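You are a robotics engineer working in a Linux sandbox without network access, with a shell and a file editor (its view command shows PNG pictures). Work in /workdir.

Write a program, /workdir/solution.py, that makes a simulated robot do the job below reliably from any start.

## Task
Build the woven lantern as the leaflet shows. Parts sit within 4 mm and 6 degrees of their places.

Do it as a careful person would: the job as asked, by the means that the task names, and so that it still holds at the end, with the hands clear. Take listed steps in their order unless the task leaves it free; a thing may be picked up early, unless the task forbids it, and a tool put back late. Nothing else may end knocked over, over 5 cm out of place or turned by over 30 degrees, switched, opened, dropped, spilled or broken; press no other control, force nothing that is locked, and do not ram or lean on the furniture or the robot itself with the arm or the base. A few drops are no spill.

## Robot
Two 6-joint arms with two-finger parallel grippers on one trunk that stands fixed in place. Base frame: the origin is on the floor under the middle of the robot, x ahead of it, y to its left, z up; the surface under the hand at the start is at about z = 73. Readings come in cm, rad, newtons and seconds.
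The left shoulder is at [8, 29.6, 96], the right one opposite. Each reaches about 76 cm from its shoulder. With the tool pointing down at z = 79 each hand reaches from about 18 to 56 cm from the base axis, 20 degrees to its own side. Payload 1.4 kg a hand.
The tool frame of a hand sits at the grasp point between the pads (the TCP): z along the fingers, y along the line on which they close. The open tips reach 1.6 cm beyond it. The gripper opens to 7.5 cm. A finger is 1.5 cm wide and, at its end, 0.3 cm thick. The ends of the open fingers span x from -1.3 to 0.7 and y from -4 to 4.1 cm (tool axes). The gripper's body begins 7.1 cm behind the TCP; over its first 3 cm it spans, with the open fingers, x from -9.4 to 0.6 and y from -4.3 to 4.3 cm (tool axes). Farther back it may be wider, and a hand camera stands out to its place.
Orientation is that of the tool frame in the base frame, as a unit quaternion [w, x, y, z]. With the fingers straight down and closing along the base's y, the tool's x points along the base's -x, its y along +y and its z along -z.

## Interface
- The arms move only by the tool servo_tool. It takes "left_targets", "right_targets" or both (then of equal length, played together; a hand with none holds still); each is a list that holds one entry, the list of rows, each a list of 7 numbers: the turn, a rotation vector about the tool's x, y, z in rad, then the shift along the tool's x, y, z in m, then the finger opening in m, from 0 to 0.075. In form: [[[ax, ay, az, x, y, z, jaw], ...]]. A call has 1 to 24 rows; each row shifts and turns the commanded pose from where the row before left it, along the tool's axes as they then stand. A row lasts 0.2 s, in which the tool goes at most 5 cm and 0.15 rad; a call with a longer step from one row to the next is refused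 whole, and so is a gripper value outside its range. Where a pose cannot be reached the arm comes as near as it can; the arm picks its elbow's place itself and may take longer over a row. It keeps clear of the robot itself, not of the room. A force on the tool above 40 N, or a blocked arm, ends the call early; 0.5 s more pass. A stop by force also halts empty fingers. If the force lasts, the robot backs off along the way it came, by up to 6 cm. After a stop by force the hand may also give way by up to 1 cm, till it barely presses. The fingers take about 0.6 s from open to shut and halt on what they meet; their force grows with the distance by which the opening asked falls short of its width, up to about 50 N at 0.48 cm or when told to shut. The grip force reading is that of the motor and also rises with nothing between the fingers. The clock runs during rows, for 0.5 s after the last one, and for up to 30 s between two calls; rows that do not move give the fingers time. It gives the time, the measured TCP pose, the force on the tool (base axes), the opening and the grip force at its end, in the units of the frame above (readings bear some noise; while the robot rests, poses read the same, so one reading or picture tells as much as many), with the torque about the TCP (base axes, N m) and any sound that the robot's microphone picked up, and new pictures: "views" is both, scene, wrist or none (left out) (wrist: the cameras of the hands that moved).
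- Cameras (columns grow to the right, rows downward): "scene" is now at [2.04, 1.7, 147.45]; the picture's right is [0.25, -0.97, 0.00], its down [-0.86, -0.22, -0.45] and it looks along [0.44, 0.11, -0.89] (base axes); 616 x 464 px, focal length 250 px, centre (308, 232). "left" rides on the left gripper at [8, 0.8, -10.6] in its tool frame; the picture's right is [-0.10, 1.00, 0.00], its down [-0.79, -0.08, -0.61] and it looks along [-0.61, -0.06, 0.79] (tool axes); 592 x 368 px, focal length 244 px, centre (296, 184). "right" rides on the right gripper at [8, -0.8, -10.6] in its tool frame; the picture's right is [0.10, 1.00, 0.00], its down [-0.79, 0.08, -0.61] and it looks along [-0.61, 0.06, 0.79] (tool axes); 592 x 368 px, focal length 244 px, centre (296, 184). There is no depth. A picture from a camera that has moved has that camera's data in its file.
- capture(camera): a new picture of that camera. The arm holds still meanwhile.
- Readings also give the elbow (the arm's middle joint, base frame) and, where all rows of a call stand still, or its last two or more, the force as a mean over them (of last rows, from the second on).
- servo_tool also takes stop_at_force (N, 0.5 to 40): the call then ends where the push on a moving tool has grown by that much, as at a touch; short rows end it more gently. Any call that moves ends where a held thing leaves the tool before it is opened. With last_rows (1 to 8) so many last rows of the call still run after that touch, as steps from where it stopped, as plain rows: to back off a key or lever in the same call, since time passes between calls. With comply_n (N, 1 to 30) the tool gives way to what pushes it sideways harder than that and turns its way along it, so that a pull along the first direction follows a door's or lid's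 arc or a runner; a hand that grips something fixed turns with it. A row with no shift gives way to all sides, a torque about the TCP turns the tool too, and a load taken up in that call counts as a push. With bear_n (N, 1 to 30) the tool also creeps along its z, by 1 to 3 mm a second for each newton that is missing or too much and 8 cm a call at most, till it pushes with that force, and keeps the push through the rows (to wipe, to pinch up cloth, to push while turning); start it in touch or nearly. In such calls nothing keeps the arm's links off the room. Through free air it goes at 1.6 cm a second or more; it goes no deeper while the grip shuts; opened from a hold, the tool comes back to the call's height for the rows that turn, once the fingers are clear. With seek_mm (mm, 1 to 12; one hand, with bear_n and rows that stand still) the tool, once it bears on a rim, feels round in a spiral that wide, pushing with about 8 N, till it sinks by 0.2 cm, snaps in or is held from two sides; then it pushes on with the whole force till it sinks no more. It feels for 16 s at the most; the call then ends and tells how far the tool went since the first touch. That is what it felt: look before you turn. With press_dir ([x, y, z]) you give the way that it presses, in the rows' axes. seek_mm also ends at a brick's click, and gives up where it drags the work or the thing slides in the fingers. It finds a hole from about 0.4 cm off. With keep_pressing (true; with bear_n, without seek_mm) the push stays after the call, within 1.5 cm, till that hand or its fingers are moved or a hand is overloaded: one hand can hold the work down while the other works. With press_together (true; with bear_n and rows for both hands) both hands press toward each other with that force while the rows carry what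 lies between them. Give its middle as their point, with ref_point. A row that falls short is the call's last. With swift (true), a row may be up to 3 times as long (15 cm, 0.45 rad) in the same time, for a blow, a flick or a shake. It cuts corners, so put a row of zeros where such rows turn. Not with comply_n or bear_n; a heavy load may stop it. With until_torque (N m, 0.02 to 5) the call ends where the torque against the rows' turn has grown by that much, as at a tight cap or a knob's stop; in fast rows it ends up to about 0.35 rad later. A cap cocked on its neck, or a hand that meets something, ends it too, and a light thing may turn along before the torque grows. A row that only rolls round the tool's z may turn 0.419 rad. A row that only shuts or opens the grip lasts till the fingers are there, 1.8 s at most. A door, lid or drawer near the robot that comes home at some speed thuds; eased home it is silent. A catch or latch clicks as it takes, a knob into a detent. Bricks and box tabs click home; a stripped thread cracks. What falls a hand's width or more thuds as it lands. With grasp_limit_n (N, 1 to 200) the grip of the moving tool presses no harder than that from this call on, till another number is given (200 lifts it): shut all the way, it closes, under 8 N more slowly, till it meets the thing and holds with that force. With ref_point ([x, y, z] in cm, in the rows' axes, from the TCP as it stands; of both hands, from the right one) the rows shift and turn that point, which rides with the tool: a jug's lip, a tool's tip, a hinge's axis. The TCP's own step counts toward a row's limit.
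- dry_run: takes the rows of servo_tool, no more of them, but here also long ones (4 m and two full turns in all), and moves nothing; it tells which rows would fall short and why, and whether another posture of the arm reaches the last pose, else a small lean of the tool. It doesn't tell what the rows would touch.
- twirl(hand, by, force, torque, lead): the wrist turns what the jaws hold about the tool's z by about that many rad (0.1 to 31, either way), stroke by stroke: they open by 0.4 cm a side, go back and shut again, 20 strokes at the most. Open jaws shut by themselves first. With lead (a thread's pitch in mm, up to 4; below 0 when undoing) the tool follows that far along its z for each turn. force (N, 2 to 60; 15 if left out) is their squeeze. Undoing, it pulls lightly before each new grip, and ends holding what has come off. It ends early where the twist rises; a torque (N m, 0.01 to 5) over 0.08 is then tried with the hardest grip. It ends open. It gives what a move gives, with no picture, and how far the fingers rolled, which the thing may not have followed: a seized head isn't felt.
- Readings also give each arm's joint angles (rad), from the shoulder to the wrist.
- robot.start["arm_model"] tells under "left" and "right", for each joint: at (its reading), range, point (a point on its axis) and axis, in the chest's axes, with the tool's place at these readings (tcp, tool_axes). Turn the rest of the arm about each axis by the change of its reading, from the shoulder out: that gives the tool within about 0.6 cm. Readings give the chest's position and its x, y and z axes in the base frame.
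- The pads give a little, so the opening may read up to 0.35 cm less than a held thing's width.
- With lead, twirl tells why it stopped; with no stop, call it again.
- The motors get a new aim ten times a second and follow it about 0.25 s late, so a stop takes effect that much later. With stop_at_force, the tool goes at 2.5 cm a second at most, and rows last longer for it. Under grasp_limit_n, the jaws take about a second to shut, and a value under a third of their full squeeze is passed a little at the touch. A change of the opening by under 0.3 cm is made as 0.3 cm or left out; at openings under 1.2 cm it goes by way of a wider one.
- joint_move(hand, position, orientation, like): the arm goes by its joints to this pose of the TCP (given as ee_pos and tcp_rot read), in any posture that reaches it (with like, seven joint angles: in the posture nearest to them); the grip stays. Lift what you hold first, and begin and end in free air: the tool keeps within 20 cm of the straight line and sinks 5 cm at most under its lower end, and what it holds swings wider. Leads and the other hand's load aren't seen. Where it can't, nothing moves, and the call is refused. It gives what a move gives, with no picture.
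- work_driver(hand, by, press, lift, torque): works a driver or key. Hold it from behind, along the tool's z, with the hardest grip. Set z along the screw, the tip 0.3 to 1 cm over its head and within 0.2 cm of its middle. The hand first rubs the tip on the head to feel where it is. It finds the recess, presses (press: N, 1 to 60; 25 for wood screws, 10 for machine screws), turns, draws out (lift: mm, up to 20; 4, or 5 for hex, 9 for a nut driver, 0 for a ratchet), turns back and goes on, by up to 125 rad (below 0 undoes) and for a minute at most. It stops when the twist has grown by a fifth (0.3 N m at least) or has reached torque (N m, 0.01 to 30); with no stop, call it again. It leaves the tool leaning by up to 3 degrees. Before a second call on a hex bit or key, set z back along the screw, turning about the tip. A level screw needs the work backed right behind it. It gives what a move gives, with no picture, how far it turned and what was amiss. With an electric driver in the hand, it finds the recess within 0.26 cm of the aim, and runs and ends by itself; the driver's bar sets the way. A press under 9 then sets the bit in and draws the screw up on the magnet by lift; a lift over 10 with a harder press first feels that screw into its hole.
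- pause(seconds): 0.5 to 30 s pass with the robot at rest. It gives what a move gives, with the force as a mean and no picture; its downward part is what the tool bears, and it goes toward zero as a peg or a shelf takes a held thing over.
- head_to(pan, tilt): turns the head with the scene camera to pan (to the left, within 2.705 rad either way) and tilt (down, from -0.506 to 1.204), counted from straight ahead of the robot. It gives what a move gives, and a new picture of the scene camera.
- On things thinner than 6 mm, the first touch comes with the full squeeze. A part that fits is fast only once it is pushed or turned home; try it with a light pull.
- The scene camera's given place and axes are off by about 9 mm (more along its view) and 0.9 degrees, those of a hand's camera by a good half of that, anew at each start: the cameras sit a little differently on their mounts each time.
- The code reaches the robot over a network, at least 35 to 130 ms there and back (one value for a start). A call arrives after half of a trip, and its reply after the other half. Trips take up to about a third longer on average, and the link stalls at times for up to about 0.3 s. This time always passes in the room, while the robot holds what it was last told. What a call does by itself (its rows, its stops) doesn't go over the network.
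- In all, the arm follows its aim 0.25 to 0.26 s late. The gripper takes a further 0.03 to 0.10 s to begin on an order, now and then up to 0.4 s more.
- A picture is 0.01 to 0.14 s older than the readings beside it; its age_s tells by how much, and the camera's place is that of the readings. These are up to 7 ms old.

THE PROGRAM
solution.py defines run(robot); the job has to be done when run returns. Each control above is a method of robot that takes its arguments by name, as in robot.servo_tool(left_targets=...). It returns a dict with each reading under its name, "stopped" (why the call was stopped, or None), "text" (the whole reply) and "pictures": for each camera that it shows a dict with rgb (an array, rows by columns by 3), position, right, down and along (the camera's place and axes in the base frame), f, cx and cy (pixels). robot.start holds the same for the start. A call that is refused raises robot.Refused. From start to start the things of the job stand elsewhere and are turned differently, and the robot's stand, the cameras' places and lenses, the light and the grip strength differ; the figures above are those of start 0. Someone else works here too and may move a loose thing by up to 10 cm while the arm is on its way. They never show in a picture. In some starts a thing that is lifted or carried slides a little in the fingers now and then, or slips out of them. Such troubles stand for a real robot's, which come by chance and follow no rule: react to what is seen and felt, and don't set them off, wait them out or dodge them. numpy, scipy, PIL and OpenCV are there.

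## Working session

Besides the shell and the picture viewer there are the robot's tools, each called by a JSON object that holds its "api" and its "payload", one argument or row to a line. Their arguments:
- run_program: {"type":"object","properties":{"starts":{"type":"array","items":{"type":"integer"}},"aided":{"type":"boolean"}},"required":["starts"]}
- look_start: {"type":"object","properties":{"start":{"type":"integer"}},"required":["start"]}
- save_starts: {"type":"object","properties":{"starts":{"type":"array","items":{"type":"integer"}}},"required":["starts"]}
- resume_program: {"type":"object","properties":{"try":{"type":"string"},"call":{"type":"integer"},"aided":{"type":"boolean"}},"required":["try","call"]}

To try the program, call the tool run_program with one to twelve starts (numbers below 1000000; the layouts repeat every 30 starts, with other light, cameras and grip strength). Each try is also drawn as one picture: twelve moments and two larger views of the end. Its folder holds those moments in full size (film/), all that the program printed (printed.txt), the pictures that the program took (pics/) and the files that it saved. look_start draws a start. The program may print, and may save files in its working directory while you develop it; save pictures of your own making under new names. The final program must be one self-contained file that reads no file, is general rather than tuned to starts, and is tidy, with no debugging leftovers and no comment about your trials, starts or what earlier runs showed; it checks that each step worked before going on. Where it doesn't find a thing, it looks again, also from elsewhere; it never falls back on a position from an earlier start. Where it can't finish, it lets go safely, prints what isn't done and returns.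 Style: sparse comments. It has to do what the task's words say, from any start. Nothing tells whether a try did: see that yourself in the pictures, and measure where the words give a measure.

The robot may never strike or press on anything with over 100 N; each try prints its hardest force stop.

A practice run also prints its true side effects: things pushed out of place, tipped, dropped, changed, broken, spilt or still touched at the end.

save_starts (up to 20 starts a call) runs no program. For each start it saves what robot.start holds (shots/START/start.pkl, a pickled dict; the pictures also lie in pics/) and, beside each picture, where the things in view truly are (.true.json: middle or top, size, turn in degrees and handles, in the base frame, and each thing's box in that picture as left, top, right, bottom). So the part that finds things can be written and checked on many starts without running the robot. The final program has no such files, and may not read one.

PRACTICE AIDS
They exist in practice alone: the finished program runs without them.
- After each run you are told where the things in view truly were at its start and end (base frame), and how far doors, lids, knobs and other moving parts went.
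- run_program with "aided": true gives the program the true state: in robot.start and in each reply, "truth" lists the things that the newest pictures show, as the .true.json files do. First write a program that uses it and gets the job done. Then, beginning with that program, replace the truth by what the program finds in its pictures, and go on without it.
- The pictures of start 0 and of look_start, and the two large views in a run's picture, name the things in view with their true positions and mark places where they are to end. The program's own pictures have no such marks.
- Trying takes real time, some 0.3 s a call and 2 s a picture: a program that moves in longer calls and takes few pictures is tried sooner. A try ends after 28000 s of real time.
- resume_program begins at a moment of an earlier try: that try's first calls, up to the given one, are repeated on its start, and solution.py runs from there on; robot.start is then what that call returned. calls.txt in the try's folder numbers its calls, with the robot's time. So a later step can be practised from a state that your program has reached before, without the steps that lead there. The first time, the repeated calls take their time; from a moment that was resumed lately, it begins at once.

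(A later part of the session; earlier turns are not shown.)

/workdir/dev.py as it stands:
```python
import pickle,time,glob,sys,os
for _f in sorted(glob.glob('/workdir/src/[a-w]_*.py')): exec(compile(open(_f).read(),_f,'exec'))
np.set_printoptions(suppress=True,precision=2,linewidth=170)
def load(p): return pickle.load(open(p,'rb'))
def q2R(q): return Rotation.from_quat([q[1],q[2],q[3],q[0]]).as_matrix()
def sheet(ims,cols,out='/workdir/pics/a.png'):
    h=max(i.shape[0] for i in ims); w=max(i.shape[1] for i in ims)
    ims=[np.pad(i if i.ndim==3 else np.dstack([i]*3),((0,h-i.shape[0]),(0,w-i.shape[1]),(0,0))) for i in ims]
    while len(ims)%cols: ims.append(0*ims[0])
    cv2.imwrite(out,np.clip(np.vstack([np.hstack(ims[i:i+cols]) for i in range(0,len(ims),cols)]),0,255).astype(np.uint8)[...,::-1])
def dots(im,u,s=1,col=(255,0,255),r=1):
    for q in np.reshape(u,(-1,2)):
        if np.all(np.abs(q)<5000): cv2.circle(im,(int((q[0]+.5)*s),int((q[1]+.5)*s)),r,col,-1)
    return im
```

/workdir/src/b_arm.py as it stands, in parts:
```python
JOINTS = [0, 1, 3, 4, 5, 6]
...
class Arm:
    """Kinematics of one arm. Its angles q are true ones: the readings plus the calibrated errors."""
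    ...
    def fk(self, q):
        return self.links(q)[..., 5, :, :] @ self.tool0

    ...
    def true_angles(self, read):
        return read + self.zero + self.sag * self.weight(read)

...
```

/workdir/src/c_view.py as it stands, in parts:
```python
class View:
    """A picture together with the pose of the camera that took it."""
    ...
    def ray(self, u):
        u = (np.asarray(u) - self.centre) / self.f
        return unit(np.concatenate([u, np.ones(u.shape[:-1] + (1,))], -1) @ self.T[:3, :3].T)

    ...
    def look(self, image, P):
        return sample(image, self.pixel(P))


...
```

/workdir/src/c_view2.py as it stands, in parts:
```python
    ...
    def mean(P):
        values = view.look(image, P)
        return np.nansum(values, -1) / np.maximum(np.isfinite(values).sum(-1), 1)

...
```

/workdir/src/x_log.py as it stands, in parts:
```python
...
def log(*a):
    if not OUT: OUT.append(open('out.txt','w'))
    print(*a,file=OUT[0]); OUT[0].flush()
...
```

View /workdir/pics/a.png

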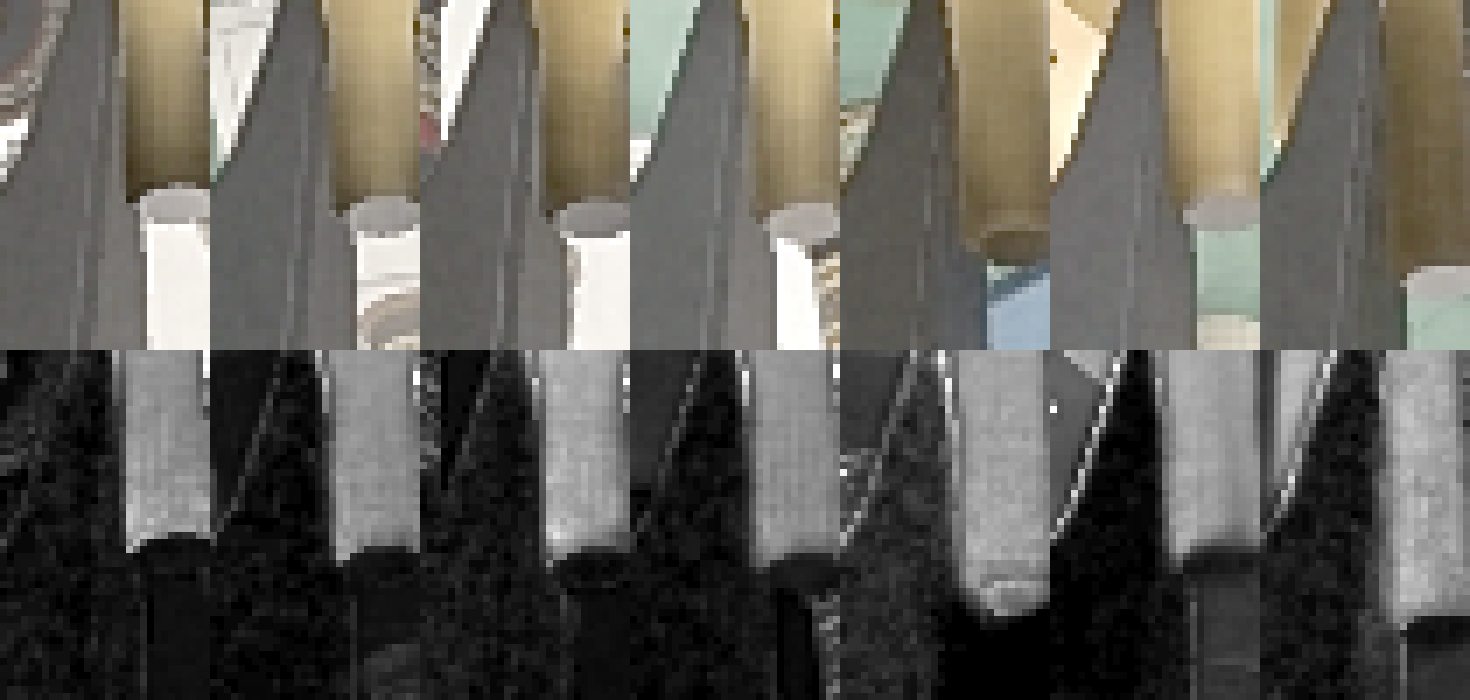

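```bash
cd /workdir
cat > t5.py <<'EOF'
from dev import *
L=load('runs/010_start5/log.pkl'); a=Arm(L[0],'left')
a.zero,a.sag,a.shift,mount,nm,aim,F,held,hole,Rrib,ribs=load('runs/010_start5/state.pkl'); c=np.mean(ribs,0); o=[]
for k in (2,7):
  T=a.fk(a.true_angles(np.array(L[k]['left_joint angles'])[JOINTS])); v=View(L[k]['pictures']['left'],T@mount)
  for z in (76.5,73.6):
    g=np.mgrid[-7:7:0.02,-12:12:0.02].transpose(1,2,0); P=np.dstack([g+c[:2],z+0*g[...,0]])
    im=np.nan_to_num(np.dstack([v.look(v.rgb[...,i],P) for i in range(3)])).copy()
    im[::50,::5]=0; im[::5,::50]=0; im[350,:]=(255,0,0); im[:,600]=(255,0,0); o.append(cv2.resize(im,None,fx=0.62,fy=0.62,interpolation=cv2.INTER_AREA))
sheet(o,2)
EOF
python3 t5.py
```

```text
(no output)
```

View /workdir/pics/a.png

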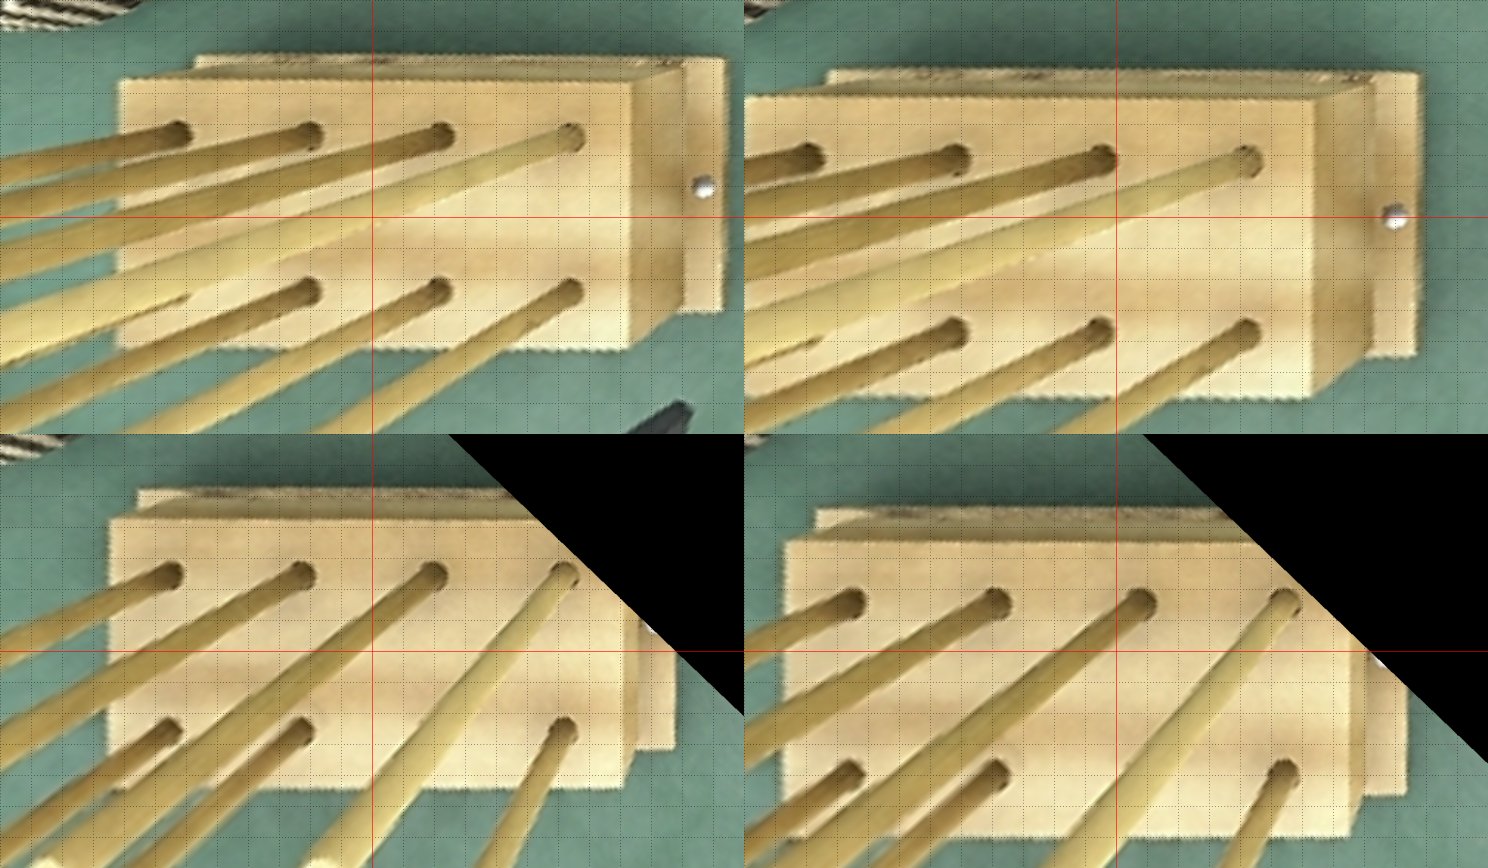

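```bash
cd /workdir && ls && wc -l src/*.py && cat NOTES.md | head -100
```

```text
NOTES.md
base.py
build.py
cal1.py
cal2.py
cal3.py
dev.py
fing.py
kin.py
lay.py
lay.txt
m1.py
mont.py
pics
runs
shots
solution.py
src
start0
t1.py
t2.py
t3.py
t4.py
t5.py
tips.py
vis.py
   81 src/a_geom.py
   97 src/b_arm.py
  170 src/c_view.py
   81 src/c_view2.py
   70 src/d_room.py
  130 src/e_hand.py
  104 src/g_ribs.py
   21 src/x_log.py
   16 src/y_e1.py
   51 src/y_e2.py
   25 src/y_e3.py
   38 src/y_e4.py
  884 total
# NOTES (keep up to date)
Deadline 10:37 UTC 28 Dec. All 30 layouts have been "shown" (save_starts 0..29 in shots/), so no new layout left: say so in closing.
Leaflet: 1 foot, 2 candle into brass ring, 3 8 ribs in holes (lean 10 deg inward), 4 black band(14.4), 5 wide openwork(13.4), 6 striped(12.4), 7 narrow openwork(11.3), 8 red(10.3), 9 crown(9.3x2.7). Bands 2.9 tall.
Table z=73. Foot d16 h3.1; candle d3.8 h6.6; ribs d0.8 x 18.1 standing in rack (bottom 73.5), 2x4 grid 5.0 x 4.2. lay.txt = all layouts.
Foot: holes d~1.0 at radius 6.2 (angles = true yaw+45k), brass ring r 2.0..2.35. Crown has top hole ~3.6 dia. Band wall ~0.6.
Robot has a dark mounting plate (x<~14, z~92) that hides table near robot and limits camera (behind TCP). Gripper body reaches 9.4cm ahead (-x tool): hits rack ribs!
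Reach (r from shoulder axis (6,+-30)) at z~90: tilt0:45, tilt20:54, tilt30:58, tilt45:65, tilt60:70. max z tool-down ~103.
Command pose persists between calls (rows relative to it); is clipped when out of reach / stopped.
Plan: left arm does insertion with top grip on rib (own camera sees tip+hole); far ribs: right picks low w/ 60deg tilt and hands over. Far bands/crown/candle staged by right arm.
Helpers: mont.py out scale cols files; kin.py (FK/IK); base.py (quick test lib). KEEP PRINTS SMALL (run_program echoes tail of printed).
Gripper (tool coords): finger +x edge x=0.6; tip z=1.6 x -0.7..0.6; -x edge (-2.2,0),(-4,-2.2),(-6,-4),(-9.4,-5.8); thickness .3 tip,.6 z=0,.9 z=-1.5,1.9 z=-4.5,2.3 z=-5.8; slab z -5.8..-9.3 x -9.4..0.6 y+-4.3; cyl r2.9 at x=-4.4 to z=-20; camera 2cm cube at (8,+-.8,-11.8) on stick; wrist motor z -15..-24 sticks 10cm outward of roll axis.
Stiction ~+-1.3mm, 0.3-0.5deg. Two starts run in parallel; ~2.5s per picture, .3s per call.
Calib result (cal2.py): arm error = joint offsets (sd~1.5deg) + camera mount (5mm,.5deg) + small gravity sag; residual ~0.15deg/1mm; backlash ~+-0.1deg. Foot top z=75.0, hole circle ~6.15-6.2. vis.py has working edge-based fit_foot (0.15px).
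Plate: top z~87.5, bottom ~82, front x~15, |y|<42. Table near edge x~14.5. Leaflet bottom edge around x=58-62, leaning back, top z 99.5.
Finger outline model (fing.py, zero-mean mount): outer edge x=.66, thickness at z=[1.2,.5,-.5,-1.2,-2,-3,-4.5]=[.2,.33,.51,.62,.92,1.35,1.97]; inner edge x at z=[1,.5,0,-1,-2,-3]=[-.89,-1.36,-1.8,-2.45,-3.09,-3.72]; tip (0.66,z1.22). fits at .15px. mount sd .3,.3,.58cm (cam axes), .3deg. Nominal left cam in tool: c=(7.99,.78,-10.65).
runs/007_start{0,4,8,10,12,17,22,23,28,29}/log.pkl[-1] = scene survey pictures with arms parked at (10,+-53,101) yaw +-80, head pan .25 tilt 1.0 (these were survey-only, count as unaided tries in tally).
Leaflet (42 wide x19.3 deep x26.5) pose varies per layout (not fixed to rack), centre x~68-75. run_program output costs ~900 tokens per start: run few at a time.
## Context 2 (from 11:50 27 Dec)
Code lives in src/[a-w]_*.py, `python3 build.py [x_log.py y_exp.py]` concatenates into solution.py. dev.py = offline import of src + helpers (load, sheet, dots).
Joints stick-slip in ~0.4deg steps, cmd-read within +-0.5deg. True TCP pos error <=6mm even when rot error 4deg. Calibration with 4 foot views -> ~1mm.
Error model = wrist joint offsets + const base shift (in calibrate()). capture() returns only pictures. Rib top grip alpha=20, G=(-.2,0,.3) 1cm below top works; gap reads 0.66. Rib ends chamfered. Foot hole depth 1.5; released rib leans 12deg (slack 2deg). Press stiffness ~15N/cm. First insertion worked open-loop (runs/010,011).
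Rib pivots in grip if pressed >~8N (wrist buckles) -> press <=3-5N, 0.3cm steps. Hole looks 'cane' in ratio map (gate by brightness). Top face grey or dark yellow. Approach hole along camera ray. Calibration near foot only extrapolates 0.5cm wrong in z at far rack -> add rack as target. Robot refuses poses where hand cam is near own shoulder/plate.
```

```bash
cd /workdir && cat src/a_geom.py src/b_arm.py src/c_view.py
```

```text
"""Builds the woven lantern. Lengths are in cm, poses are 4x4 matrices in the base frame."""
import cv2
import numpy as np
from scipy import ndimage
from scipy.optimize import least_squares
from scipy.sparse.csgraph import dijkstra
from scipy.spatial.transform import Rotation

TABLE = 73.0
FOOT_R, FOOT_TOP = 8.0, 75.0
HOLE_CIRCLE, HOLE_R = 6.15, 0.49
LEAN = np.radians(10)
RIB_R, RIB_LEN = 0.4, 18.1
RACK_TOP, RACK_RIB_TOP = 76.5, 91.6
X, Y, Z = np.eye(3)


class Trouble(Exception):
    """A step did not work."""


def unit(v):
    return v / np.linalg.norm(v, axis=-1, keepdims=True)


def turn(v):
    return Rotation.from_rotvec(v).as_matrix()


def turn_of(R):
    return Rotation.from_matrix(R).as_rotvec()


def pose(p=(0, 0, 0), R=np.eye(3)):
    T = np.eye(4)
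    T[:3, :3], T[:3, 3] = R, p
    return T


def inv(T):
    return pose(-T[:3, :3].T @ T[:3, 3], T[:3, :3].T)


def apply(T, P):
    return np.asarray(P) @ np.swapaxes(T[..., :3, :3], -1, -2) + (T[..., None, :3, 3] if T.ndim > 2 else T[:3, 3])


def nudged(T, v):
    """T turned about its own origin by v[:3] and shifted by v[3:], both along the outer axes."""
    return pose(T[:3, 3] + v[3:], turn(v[:3]) @ T[:3, :3])


def shifted(T, d):
    return pose(T[:3, 3] + d, T[:3, :3])


def offset(A, B):
    return np.r_[turn_of(B[:3, :3] @ A[:3, :3].T), B[:3, 3] - A[:3, 3]]


def level(angle):
    return np.stack([np.cos(angle), np.sin(angle), 0 * np.asarray(angle)], -1)


def around(n):
    return level(np.arange(n) * 2 * np.pi / n)


def heading(v):
    return np.arctan2(v[..., 1], v[..., 0])


def attitude(yaw, tilt):
    """Fingers down, then swung by tilt toward the direction yaw."""
    return turn(yaw * Z) @ turn(-tilt * Y) @ np.diag([-1.0, 1, -1])


def line(a, b, step):
    return np.linspace(a, b, int(np.linalg.norm(np.subtract(b, a)) / step) + 2)


JOINTS = [0, 1, 3, 4, 5, 6]
LEVER = np.array([45, 45, 35, 25, 25, 12.0])
FINGER_Z = np.array([-5.8, -4.5, -3, -2, -1.2, -0.5, 0.5, 1.2, 1.6])
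FINGER_THICK = np.array([2.3, 1.97, 1.35, 0.92, 0.62, 0.51, 0.33, 0.2, 0.2])
FINGER_BACK = np.array([-9.4, -6.9, -4.9, -3.8, -3.1, -2.6, -1.6, -0.9, -0.7])
FINGER_FRONT = 0.66


def hand_balls(gap):
    """Balls (x, y, z, radius) in the tool frame that fill the gripper."""
    balls = []
    for z in (1.35, 0.8, 0.2, -0.5, -1.3, -2.2, -3.2, -4.2, -5.2):
        thick = np.interp(z, FINGER_Z, FINGER_THICK)
        r = max(thick / 2, 0.17)
        for x in line(FINGER_FRONT - r, np.interp(z, FINGER_Z, FINGER_BACK) + r, max(0.7, 2 * r)):
            balls += [(x, s * (gap / 2 + r), z, r) for s in (-1, 1)]
    wide = max(4.3, gap / 2 + 2.3) - 1
    balls += [(x, y, z, 1) for x in line(-8.4, -0.4, 2.1) for y in line(-wide, wide, 2.3) for z in (-6.8, -8.6)]
    balls += [(-4.4, 0, z, 3.1) for z in (-12, -15, -18)]
    balls += [(x, 0, z, 1.2) for x, z in ((0, -13), (2.5, -13), (5, -12.6))]
    return np.array(balls + [(8, 0, -11.8, 2.3)])


class Arm:
    """Kinematics of one arm. Its angles q are true ones: the readings plus the calibrated errors."""

    def __init__(self, start, side):
        model, chest = start["arm_model"][side], np.array(start["chest position"])
        self.at, self.range = np.array(model["at"])[JOINTS], np.array(model["range"])[JOINTS]
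        self.point, self.axis = np.array(model["point"])[JOINTS] + chest, unit(np.array(model["axis"])[JOINTS])
        self.tool0 = pose(model["tcp"] + chest, turn(turn_of(np.array(model["tool_axes"]).T)))
        self.cross = np.cross(np.eye(3), self.axis[:, None])
        self.zero, self.sag, self.shift = np.zeros(6), np.zeros(6), np.zeros(3)

    def links(self, q):
        a = (np.asarray(q) - self.at)[..., None, None]
        L = np.zeros(a.shape[:-2] + (4, 4))
        R = np.eye(3) + np.sin(a) * self.cross + (1 - np.cos(a)) * (self.cross @ self.cross)
        L[..., :3, :3], L[..., :3, 3], L[..., 3, 3] = R, self.point - np.einsum("...ij,...j", R, self.point), 1
        L[..., 0, :3, 3] += self.shift
        for i in range(1, 6):
            L[..., i, :, :] = L[..., i - 1, :, :] @ L[..., i, :, :]
        return L

    def fk(self, q):
        return self.links(q)[..., 5, :, :] @ self.tool0

    def skeleton(self, q):
        L = self.links(q)
        R = L[..., :3, :3]
        points = np.einsum("...ij,...j", R, self.point) + L[..., :3, 3]
        return L[..., 5, :, :] @ self.tool0, points, np.einsum("...ij,...j", R, self.axis)

    def weight(self, q):
        """Gravity's torque on each joint in N m."""
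        T, P, A = self.skeleton(q)
        masses = (P[2], 1.2, 2), (P[3], 1.0, 3), (P[4], 0.5, 4), (apply(T, [-4.4, 0, -11]), 0.9, 6)
        return sum(0.098 * m * np.sum(np.cross(Z, c - P) * A, 1) * (np.arange(6) < n) for c, m, n in masses)

    def true_angles(self, read):
        return read + self.zero + self.sag * self.weight(read)

    def read_angles(self, q):
        return q - self.zero - self.sag * self.weight(q - self.zero)

    def bearing(self, p):
        return heading(np.asarray(p)[:2] - self.point[0, :2])

    def ik(self, goal, q=None, spare=0.06):
        """Angles that give the pose and keep `spare` from the joints' ends, or None."""
        if q is None:
            q = np.array([-self.bearing(goal[:3, 3]), 0.4, 1.5, 0.9, np.pi / 2, 0])
        low, high = (self.range + self.zero[:, None] + [spare, -spare]).T
        low[2] += 3 * spare
        for _ in range(40):
            T, P, A = self.skeleton(q)
            e = offset(T, goal) * [20, 20, 20, 1, 1, 1]
            if np.abs(e).max() < 0.005:
                return q
            J = np.r_[20 * A.T, np.cross(A, T[:3, 3] - P).T]
            dq = np.linalg.solve(J.T @ J + 0.3 * np.eye(6), J.T @ e)
            q, before = np.clip(q + dq * min(1, 0.5 / np.abs(dq).max()), low, high), q
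            if np.abs(q - before).max() < 1e-5:
                break
        return None

    def balls(self, q, tool_balls):
        """Centres and radii of balls that fill the forearm, the wrist and what rides on the tool."""
        T, P, A = self.skeleton(q)
        elbow, wrist, bend = P[..., 2, :], P[..., 3, :], P[..., 4, :]
        out = A[..., 4, :]
        limb = [(elbow + u * (wrist - elbow), 4.8 - 1.3 * u) for u in np.linspace(0, 1, 6)]
        limb += [(bend, 3.6), (bend + 3 * out, 3.6), ((bend + wrist) / 2, 3.6), (bend - 4 * out, 3.2)]
        centres = np.stack([c for c, _ in limb], -2)
        return np.concatenate([centres, apply(T, tool_balls[:, :3])], -2), np.r_[[r for _, r in limb], tool_balls[:, 3]]


class View:
    """A picture together with the pose of the camera that took it."""

    def __init__(self, picture, T=None):
        self.rgb = picture["rgb"].astype(np.float32)
        self.f, self.centre = picture["f"], np.array([picture["cx"], picture["cy"]]) - 0.5
        axes = np.stack([picture["right"], picture["down"], picture["along"]], 1)
        self.T = pose(picture["position"], turn(turn_of(axes))) if T is None else T
        self.red = self.rgb[..., 0]
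        self.green = self.rgb[..., 1] - self.red
        table = self.rgb[self.green > 0.6 * np.percentile(self.green, 95)].mean(0)
        self.tint = (table[1] - table[2]) / (table[1] + 15)

    @property
    def eye(self):
        return self.T[:3, 3]

    def pixel(self, P):
        p = (P - self.eye) @ self.T[:3, :3]
        return self.centre + self.f * p[..., :2] / np.maximum(p[..., 2:], 1e-3)

    def ray(self, u):
        u = (np.asarray(u) - self.centre) / self.f
        return unit(np.concatenate([u, np.ones(u.shape[:-1] + (1,))], -1) @ self.T[:3, :3].T)

    def on_level(self, u, z):
        ray = self.ray(u)
        return self.eye + ray * (z - self.eye[2]) / ray[..., 2:]

    def look(self, image, P):
        return sample(image, self.pixel(P))


def sample(image, u):
    return ndimage.map_coordinates(image, [u[..., 1], u[..., 0]], order=1, cval=np.nan)


def find_edges(image, u, normal, reach):
    """How far along each normal the image rises most steeply, and by how much."""
    steps = np.arange(-reach - 1, reach + 1.01, 0.25)
    profile = sample(image, u[:, None] + steps[:, None] * normal[:, None])
    rise = np.nan_to_num(profile[:, 6:] - profile[:, :-6])
    best, near = rise.argmax(1), np.arange(-6, 7)
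    height = rise.max(1)
    window = np.take_along_axis(rise, np.clip(best[:, None] + near, 0, rise.shape[1] - 1), 1)
    weight = np.maximum(window - height[:, None] / 2, 0)
    return steps[best + 3] + 0.25 * (weight @ near) / (weight.sum(1) + 1e-9), height


def fit_outline(view, T, outline, reaches, spread, pivot=np.zeros(3)):
    """Moves a model from pose T until its outline lies on the picture's edges.

    outline(eye, reach) yields (image, least rise, points, tangents, directions of the rise) in the model's
    frame; spread is how far it may turn about its pivot and shift. Returns the pose, its information matrix
    and the share of outline points that found their edge.
    """
    T = T @ pose(pivot)
    first, prior = T, np.diag(1 / np.square(spread))
    for reach in reaches:
        found, wanted = [], 0
        for image, least, P, along, rising in outline(apply(inv(T), view.eye) + pivot, reach):
            P = P - pivot
            u = view.pixel(apply(T, P))
            normal = unit(view.pixel(apply(T, P + 0.01 * along)) - u + 1e-12)[:, ::-1] * [1, -1]
            normal *= np.sign(np.sum(normal * (view.pixel(apply(T, P + 0.01 * rising)) - u), 1))[:, None]
            shift, rise = find_edges(image, u, normal, reach)
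            found.append(np.c_[P, u + shift[:, None] * normal, normal][rise > least])
            wanted += np.isfinite(sample(image, u)).sum()
        P, edge, normal = np.split(np.vstack(found), [3, 5], 1)
        for _ in range(4):
            world = apply(T, P)
            u, depth = view.pixel(world), (world - view.eye) @ view.T[:3, 2]
            miss = np.sum((edge - u) * normal, 1)
            slope = np.c_[view.f * normal, -np.sum(normal * (u - view.centre), 1)] / depth[:, None] @ view.T[:3, :3].T
            J = np.c_[np.cross(world - T[:3, 3], slope), slope]
            weight = 4 / (1 + (miss / (0.25 * reach)) ** 2)
            information = J.T @ (J * weight[:, None])
            T = nudged(T, np.linalg.solve(information + prior, J.T @ (weight * miss) - prior @ offset(first, T)))
    return T @ pose(-pivot), information, np.sum(np.abs(miss) < 1) / max(wanted, 20)


def rim(centre, radius, n):
    """Points, tangents and outward directions of a level circle."""
    out = around(n)
    return centre + radius * out, np.cross(Z, out), out


def fit_fingers(view, gap):
    """The tool's pose, and its information matrix, from the outline of the open fingers.

    The view's pose is that of the camera in the tool frame, as it is read.
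    """
    image, curves = np.log(view.rgb.max(2) + 10), []
    for s in (-1, 1):
        z = np.linspace(1, -4.2, 24)
        curves.append((np.c_[FINGER_FRONT + 0 * z, s * (gap / 2 + np.interp(z, FINGER_Z, FINGER_THICK)), z], s * Y))
        z = np.linspace(1, -2.8, 16)
        x = np.interp(z, [-3, -2, -1, 0, 0.5, 1], [-3.72, -3.09, -2.45, -1.8, -1.36, -0.89])
        curves.append((np.c_[x, s * gap / 2 + 0 * z, z], -s * Y))
        curves.append((np.array([[FINGER_FRONT, s * (gap / 2 + y), 1.22] for y in (0.1, 0.15, 0.2)]), X + Z))
    P = np.vstack([c for c, _ in curves])
    along = np.vstack([np.gradient(c, axis=0) for c, _ in curves])
    out = np.vstack([unit(d) + 0 * c for c, d in curves])
    grid = np.mgrid[-1.2:1.21:0.15, -1.2:1.21:0.15, -1.8:1.81:0.3].reshape(3, -1).T @ view.T[:3, :3].T
    soft, moved = cv2.GaussianBlur(image, (0, 0), 1.5), P + grid[:, None]
    contrast = view.look(soft, moved + 0.17 * out) - view.look(soft, moved - 0.17 * out)
    guess = grid[np.nansum(np.clip(contrast, -0.6, 0.6), 1).argmax()]
    outline = lambda eye, reach: [(image, 0.2, P, along, out)]
    return fit_outline(view, pose(guess), outline, (6, 4, 3, 2, 2), [0.007] * 3 + [0.6] * 3)


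def foot_outline(view):
    def outline(eye, reach):
        P, along, out = rim(np.zeros(3), FOOT_R, 96)
        P[out @ eye > FOOT_R, 2] = TABLE - FOOT_TOP
        yield view.green, 15, P, along, out
        if reach < 6:
            for hole in HOLE_CIRCLE * around(8):
                yield (view.red, 25, *rim(hole, HOLE_R, 16))
    return outline


def find_foot(view, near, reach=5):
    """The foot's pose (origin on its top, x toward a hole), the information matrix and the fit's quality."""
    grid = np.mgrid[-reach:reach:0.25, -reach:reach:0.25].reshape(2, -1).T
    spots = np.c_[grid + near[:2], np.full(len(grid), FOOT_TOP)][:, None]
    brown = np.clip(-view.green / 20, -1, 1)
    contrast = view.look(brown, spots + 7.4 * around(48)) - view.look(brown, spots + 8.6 * around(48))
    T = pose(spots[np.nansum(contrast, 1).argmax(), 0])
    T = fit_outline(view, T, foot_outline(view), (9, 6), [0.03] * 3 + [2] * 3)[0]
    yaws = np.radians(np.arange(0, 45, 1.0))
    holes = HOLE_CIRCLE * level(yaws[:, None] + np.arange(8) * np.pi / 4)
    darkness = np.nanmean(view.look(cv2.GaussianBlur(view.red, (0, 0), 2), apply(T, holes)), 1)
    T = T @ pose(R=turn(yaws[np.nan_to_num(darkness, nan=255).argmin()] * Z))
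    return fit_outline(view, T, foot_outline(view), (4, 3, 2, 2), [0.1] * 3 + [2] * 3)


def turned_like(T, other):
    """The foot's pose T, with its holes numbered as in the other pose."""
    eighths = np.round(offset(T, other)[2] / (np.pi / 4))
    return T @ pose(R=turn(eighths * np.pi / 4 * Z))


def whitener(information, jitter):
    return np.linalg.cholesky(np.linalg.inv(np.linalg.inv(information + 1e-6 * np.eye(6)) + np.diag(np.square(jitter)))).T


def calibrate(arm, mount, fingers, sightings, foot, foot_spread):
    """Fits the joints' errors and the camera's mount to sightings of the foot. Returns mount, foot and misfit."""
    spread = np.r_[[0.012] * 3, [0.05] * 3, [0.002] * 4, [0.007] * 3, [0.5] * 3, foot_spread, [1.5] * 3]
    seen_tool, finger_weights = fingers[0], whitener(fingers[1], [0.002] * 3 + [0.02] * 3)
    usual = np.mean([s[0] for s in sightings], 0)

    def unpack(x):
        arm.zero, arm.sag, arm.shift = x[:6], np.r_[0, x[6:10], 0], x[19:]
        return nudged(mount, x[10:16]), nudged(foot, np.r_[0, 0, x[16:19], 0])

    def misses(x):
        camera, T = unpack(x)
        out = [x / spread, finger_weights @ offset(seen_tool, mount @ inv(camera))]
        out.append((offset(arm.fk(usual), arm.fk(arm.true_angles(usual)))[3:] + arm.shift) / 0.3)
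        for read, believed, seen, information in sightings:
            expected = believed @ inv(arm.fk(arm.true_angles(read)) @ camera) @ T
            out.append(whitener(information, [0.003] * 3 + [0.1] * 3) @ offset(turned_like(seen, expected), expected))
        return np.concatenate(out)

    fit = least_squares(misses, np.zeros(len(spread)), x_scale=spread, loss="soft_l1", f_scale=2, max_nfev=12)
    return (*unpack(fit.x), np.sqrt(np.mean(fit.fun[len(spread) + 9:] ** 2)))
```

```bash
cd /workdir && cat src/c_view2.py src/d_room.py src/e_hand.py
```

```text
def cane(view):
    return view.rgb[..., 1] - view.rgb[..., 2]


def caneness(view):
    return np.clip((cane(view) / (view.rgb[..., 1] + 15) - view.tint - 0.08) / 0.14, 0, 1)


def rib_score(view, image, tops, tips):
    """How well ribs with these ends match the picture: along their length, at the top and at the tip."""
    down = unit(tips - tops)[..., None, :]
    tops, tips = tops[..., None, :], tips[..., None, :]

    def mean(P):
        values = view.look(image, P)
        return np.nansum(values, -1) / np.maximum(np.isfinite(values).sum(-1), 1)

    body = tops + down * np.linspace(0.5, np.linalg.norm(tips - tops, axis=-1).max() - 0.5, 16)[:, None]
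    side = unit(np.cross(down, body - view.eye))
    length = (mean(body - 0.2 * side) + mean(body + 0.2 * side) - mean(body - 0.62 * side) - mean(body + 0.62 * side)) / 2
    steps, face = np.array([0.15, 0.35, 0.6])[:, None], RIB_R * np.cross(side[..., :1, :], down)
    face *= np.sign(np.sum(face * (view.eye - tops), -1, keepdims=True))
    top = mean(tops + face + steps * down) - mean(tops + face - steps * down)
    face = RIB_R * np.cross(side[..., -1:, :], down)
    face *= np.sign(np.sum(face * (view.eye - tips), -1, keepdims=True))
    tip = mean(tips + face - 2 * steps * down) - mean(tips + face + 2 * steps * down)
    return length, top, tip


def rib_outline(view, shown):
    """The outline of a rib whose origin is its tip, from `shown` cm above the tip upward."""
    image = cane(view)

    def outline(eye, reach):
        face = unit(eye * [1, 1, 0])
        side, out = np.cross(Z, face), level(heading(face) + np.linspace(-0.8, 0.8, 7))
        axis = np.linspace(shown + 0.6, RIB_LEN - 2.5, 30)[:, None] * Z
        for s in (-1, 1):
            yield image, 8, axis + s * RIB_R * side, Z + 0 * axis, -s * side + 0 * axis
        yield view.rgb[..., 2], 12, (RIB_R - 0.07) * out + RIB_LEN * Z, np.cross(Z, out), Z + 0 * out
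        if shown == 0:
            yield image, 8, (RIB_R - 0.03) * out + 0.1 * Z, np.cross(Z, out), Z + 0 * out
    return outline


def upright(tip, top, like=np.eye(3)):
    """The pose of a rib from its ends, turned as little as may be from the axes `like`."""
    up = unit(top - tip)
    axis = np.cross(like[:, 2], up)
    return pose(tip, turn(unit(axis + 1e-12) * np.arctan2(np.linalg.norm(axis), like[:, 2] @ up)) @ like)


def find_racked_rib(view, tip):
    """The pose of the rib whose tip is at the bottom of this hole of the rack, and how sure that is."""
    lean = np.mgrid[-1.4:1.41:0.07, -1.4:1.41:0.07].reshape(2, -1).T
    tops = tip + np.c_[lean, np.full(len(lean), RIB_LEN)]
    length, top, _ = rib_score(view, caneness(view), tops, (tops + tip) / 2)
    best = np.argmax(length + top - 0.3 * np.linalg.norm(lean, axis=1))
    T = fit_outline(view, upright(tip, tops[best]), rib_outline(view, 5), (4, 3, 2), [0.02] * 3 + [0.1, 0.1, 0.01])[0]
    return T, min(length[best] + top[best], 2 * length[best] + 0.5)


def find_held_rib(view, tool, held):
    """The rib's pose in the tool frame, looked for round the pose `held`, and the fit's quality."""
    swing, slide, across = np.mgrid[-0.3:0.3:0.008, -1.6:1.61:0.1, -0.02:0.021:0.008].reshape(3, -1)
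    up = Rotation.from_rotvec(np.c_[across, swing, 0 * swing]).apply(held[:3, 2])
    tops = apply(held, (RIB_LEN - 1) * Z) + (1 + slide[:, None]) * up
    length, top, tip = rib_score(view, caneness(view), apply(tool, tops), apply(tool, tops - RIB_LEN * up))
    best = np.argmax(length + top + tip - 0.5 * np.abs(swing) - 0.1 * np.abs(slide))
    guess = tool @ upright(tops[best] - RIB_LEN * up[best], tops[best], held[:3, :3])
    T, _, quality = fit_outline(view, guess, rib_outline(view, 0), (3, 2, 2), [0.02] * 3 + [0.05] * 3, (RIB_LEN - 1) * Z)
    return inv(tool) @ T, min(quality, tip[best])


def find_hole(view, hole):
    image = view.red
    T, _, quality = fit_outline(view, pose(hole), lambda eye, reach: [(image, 20, *rim(np.zeros(3), HOLE_R, 24))],
                                (3, 2, 2), [1e-4] * 3 + [0.3, 0.3, 1e-3])
    return T[:3, 3], quality


def rod(a, b, radius):
    def distance(P):
        u = np.clip((P - a) @ (b - a) / np.sum((b - a) ** 2), 0, 1)
        return np.linalg.norm(P - a - u[..., None] * (b - a), axis=-1) - radius
    return distance


def beyond(d):
    return np.linalg.norm(np.maximum(d, 0), axis=-1) + np.minimum(d.max(-1), 0)


def box(T, half):
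    return lambda P: beyond(np.abs(apply(inv(T), P)) - half)


def drum(centre, radius, top, taper=0.0):
    def distance(P):
        across = np.linalg.norm(P[..., :2] - centre[:2], axis=-1)
        return beyond(np.stack([across - radius + taper * (np.minimum(P[..., 2], top) - TABLE), P[..., 2] - top], -1))
    return distance


def cloud(centres, radii):
    def distance(P):
        squares = np.sum(P ** 2, -1)[..., None] - 2 * P @ centres.T + np.sum(centres ** 2, 1)
        return np.min(np.sqrt(np.maximum(squares, 0)) - radii, -1)
    return distance


def shortest_way(start, goal, clearance, margin, low, high):
    """Corners of a path in joint space that keeps the margin, but for its ends, where there may be less."""
    ends = np.array([start, goal])
    at_ends = clearance(ends)

    def free(q):
        from_ends = np.linalg.norm((q[:, None] - ends) * LEVER, axis=-1)
        return clearance(q) >= np.minimum(margin, np.min(at_ends - 0.15 + 0.12 * from_ends, 1))

    def passable(a, b):
        steps = line(a * LEVER, b * LEVER, 1.0) / LEVER
        return free(steps[::5]).all() and free(steps).all()

    if passable(start, goal):
        return [start, goal]
    random, nodes, known = np.random.default_rng(0), ends, {(0, 1): False}
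    for width in (6, 10, 14, 20, 26):
        along = np.clip(random.uniform(-0.25, 1.25, (90, 1)), 0, 1)
        new = np.clip(start + along * (goal - start) + random.normal(size=(90, 6)) * width / np.maximum(LEVER, 30), low, high)
        nodes = np.vstack([nodes, new[clearance(new) > margin]])
        cost = np.linalg.norm((nodes[:, None] - nodes) * LEVER, axis=-1) + 4
        for (i, j), good in known.items():
            cost[i, j] = cost[j, i] = cost[i, j] * good
        for _ in range(250):
            before = dijkstra(cost, indices=1, return_predecessors=True)[1]
            if before[0] < 0:
                break
            way = [0]
            while way[-1] != 1:
                way.append(before[way[-1]])
            for i, j in map(sorted, zip(way, way[1:])):
                if (i, j) not in known:
                    known[i, j] = passable(nodes[i], nodes[j])
                if not known[i, j]:
                    cost[i, j] = cost[j, i] = 0
                    break
            else:
                return list(nodes[way])
    raise Trouble("there is no free way for the arm")


class Hand:
    """Moves one arm in true poses and keeps it clear of the room's solids."""

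    def __init__(self, robot, side, solids):
        self.robot, self.side, self.solids = robot, side, solids
        self.arm = Arm(robot.start, side)
        self.take(robot.start)
        self.aim, self.jaw, self.load = self.read, 7.5, np.zeros((0, 4))
        self.nominal_mount = inv(self.arm.fk(self.read)) @ View(robot.start["pictures"][side]).T
        self.mount, self.other = self.nominal_mount, None

    def take(self, reply):
        self.reply = reply
        self.read = np.array(reply[self.side + "_joint angles"])[JOINTS]
        self.gap = reply[self.side + "_finger_gap"]
        self.force = np.array(reply[self.side + "_contact_force"])

    @property
    def q(self):
        return self.arm.true_angles(self.read)

    @property
    def T(self):
        return self.arm.fk(self.q)

    def clearance(self, q, ignore=(), jaw=None, load=None):
        own = hand_balls(self.gap if jaw is None else jaw)
        P, radii = self.arm.balls(q, np.vstack([own, self.load if load is None else load]))
        solids = [solid for name, solid in self.solids.items() if name not in ignore]
        if "arm" not in ignore:
            solids.append(cloud(*self.other.arm.balls(self.other.q, np.vstack([COARSE_HAND, self.other.load[::3]]))))
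        return np.min([(solid(P) - radii).min(-1) for solid in solids], 0)

    def play(self, aims, jaw=None, step=4.5, rest=0, picture=False, **options):
        """Runs through commanded joint angles; returns False if the robot stopped on the way."""
        self.jaw = self.jaw if jaw is None else float(np.clip(jaw, 0, 7.5))
        rows = []
        for aim in aims:
            fine = self.arm.fk(np.linspace(self.aim, aim, 9))
            size = max(np.linalg.norm(offset(a, b).reshape(2, 3), axis=1).dot([0, 1]) / step for a, b in zip(fine, fine[1:]))
            size = max(size, np.linalg.norm(offset(fine[0], fine[1])[:3]) / min(0.135, step / 20))
            poses = self.arm.fk(np.linspace(self.aim, aim, int(8 * size) + 2))
            rows += [offset(pose(), inv(a) @ b) * [1, 1, 1, 0.01, 0.01, 0.01] for a, b in zip(poses, poses[1:])]
            self.aim = aim
        rows = [[*map(float, row), self.jaw / 100] for row in rows + [np.zeros(6)] * rest]
        for i in range(0, len(rows), 24):
            views = "wrist" if picture and i + 24 >= len(rows) else "none"
            self.take(self.robot.servo_tool(**{self.side + "_targets": [rows[i:i + 24]]}, views=views, **options))
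            if self.reply["stopped"] or "out of reach" in self.reply["text"]:
                self.aim = self.read
                return False
        return True

    def travel(self, q, margin=2.0, ignore=(), **options):
        """Goes to these angles round whatever stands in the way."""
        low, high = (self.arm.range + [0.15, -0.15]).T
        way = shortest_way(self.q, q, lambda q: self.clearance(q, ignore), margin, low, high)
        aims = [self.arm.read_angles(corner) for corner in way[1:]]
        return self.play(np.repeat(aims, 2, axis=0), **options)

    def glide(self, goal, **options):
        """Goes straight to a pose."""
        start, q, aims = self.T, self.q, []
        lead, way = self.aim - self.read, offset(start, goal)
        for u in line(0, 1, 1.5 / (np.linalg.norm(way * [20, 20, 20, 1, 1, 1]) + 0.1))[1:]:
            q = self.arm.ik(nudged(start, u * way), q, 0.01)
            if q is None:
                raise Trouble("a pose is out of reach")
            aims.append(self.arm.read_angles(q) + lead * (1 - u))
        return self.play(aims, **options)

    def nudge(self, step, **options):
        """Moves the command by a small turn about the TCP and a shift."""
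        T, P, A = self.arm.skeleton(self.q)
        J = np.r_[A.T, np.cross(A, T[:3, 3] - P).T] * [[20], [20], [20], [1], [1], [1]]
        dq = np.linalg.solve(J.T @ J + 0.5 * np.eye(6), J.T @ (step * [20, 20, 20, 1, 1, 1]))
        return self.play([self.aim + dq], **options)

    def correction(self, goal, point):
        """The step that brings a point of the tool to its place in the goal; its attitude matters less."""
        T = self.T
        spin = offset(T, goal)[:3]
        spin *= max(0, 1 - 0.006 / (np.linalg.norm(spin) + 1e-9))
        return np.r_[spin, apply(goal, point) - apply(T, point) - np.cross(spin, T[:3, :3] @ point)]

    def settle(self, goal, within=0.2, point=np.zeros(3), tries=4):
        for _ in range(tries):
            if np.linalg.norm(apply(goal, point) - apply(self.T, point)) < within:
                break
            self.nudge(0.8 * self.correction(goal, point))

    def judge(self, poses, ignore=(), jaw=None, load=None):
        """The least clearance over these poses, or None if one is out of reach."""
        qs = [None]
        for T in poses:
            qs.append(self.arm.ik(T, qs[-1]))
            if qs[-1] is None:
                return None
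        return self.clearance(np.array(qs[1:]), ignore, jaw, load).min()

    def choose(self, options, enough, ignore=(), jaw=None, load=None):
        """From (cost, poses, result) options, the result with the best clearance less cost, and that clearance."""
        best = -np.inf, None, -np.inf
        for cost, poses, result in sorted(options, key=lambda option: option[0]):
            if enough - cost <= best[0]:
                break
            room = self.judge(poses, ignore, jaw, load)
            if room is not None and min(room, enough) - cost > best[0]:
                best = min(room, enough) - cost, result, room
        return best[1:]

    def go(self, goal, **options):
        q = self.arm.ik(goal)
        if q is None:
            raise Trouble("a pose is out of reach")
        return self.travel(q, **options)

    def grip(self, jaw, **options):
        self.play([], jaw, rest=3, **options)

    def view(self):
        pictures = self.reply["pictures"]
        if self.side not in pictures:
            pictures = self.robot.capture(camera=self.side)["pictures"]
        return View(pictures[self.side], self.T @ self.mount)


COARSE_HAND = np.array([(0, 0, -0.5, 2.5), (-3, 0, -4, 4), (-4.4, 0, -8, 6.8), (-4.4, 0, -15, 4), (7, 0, -12, 3.5)])
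```

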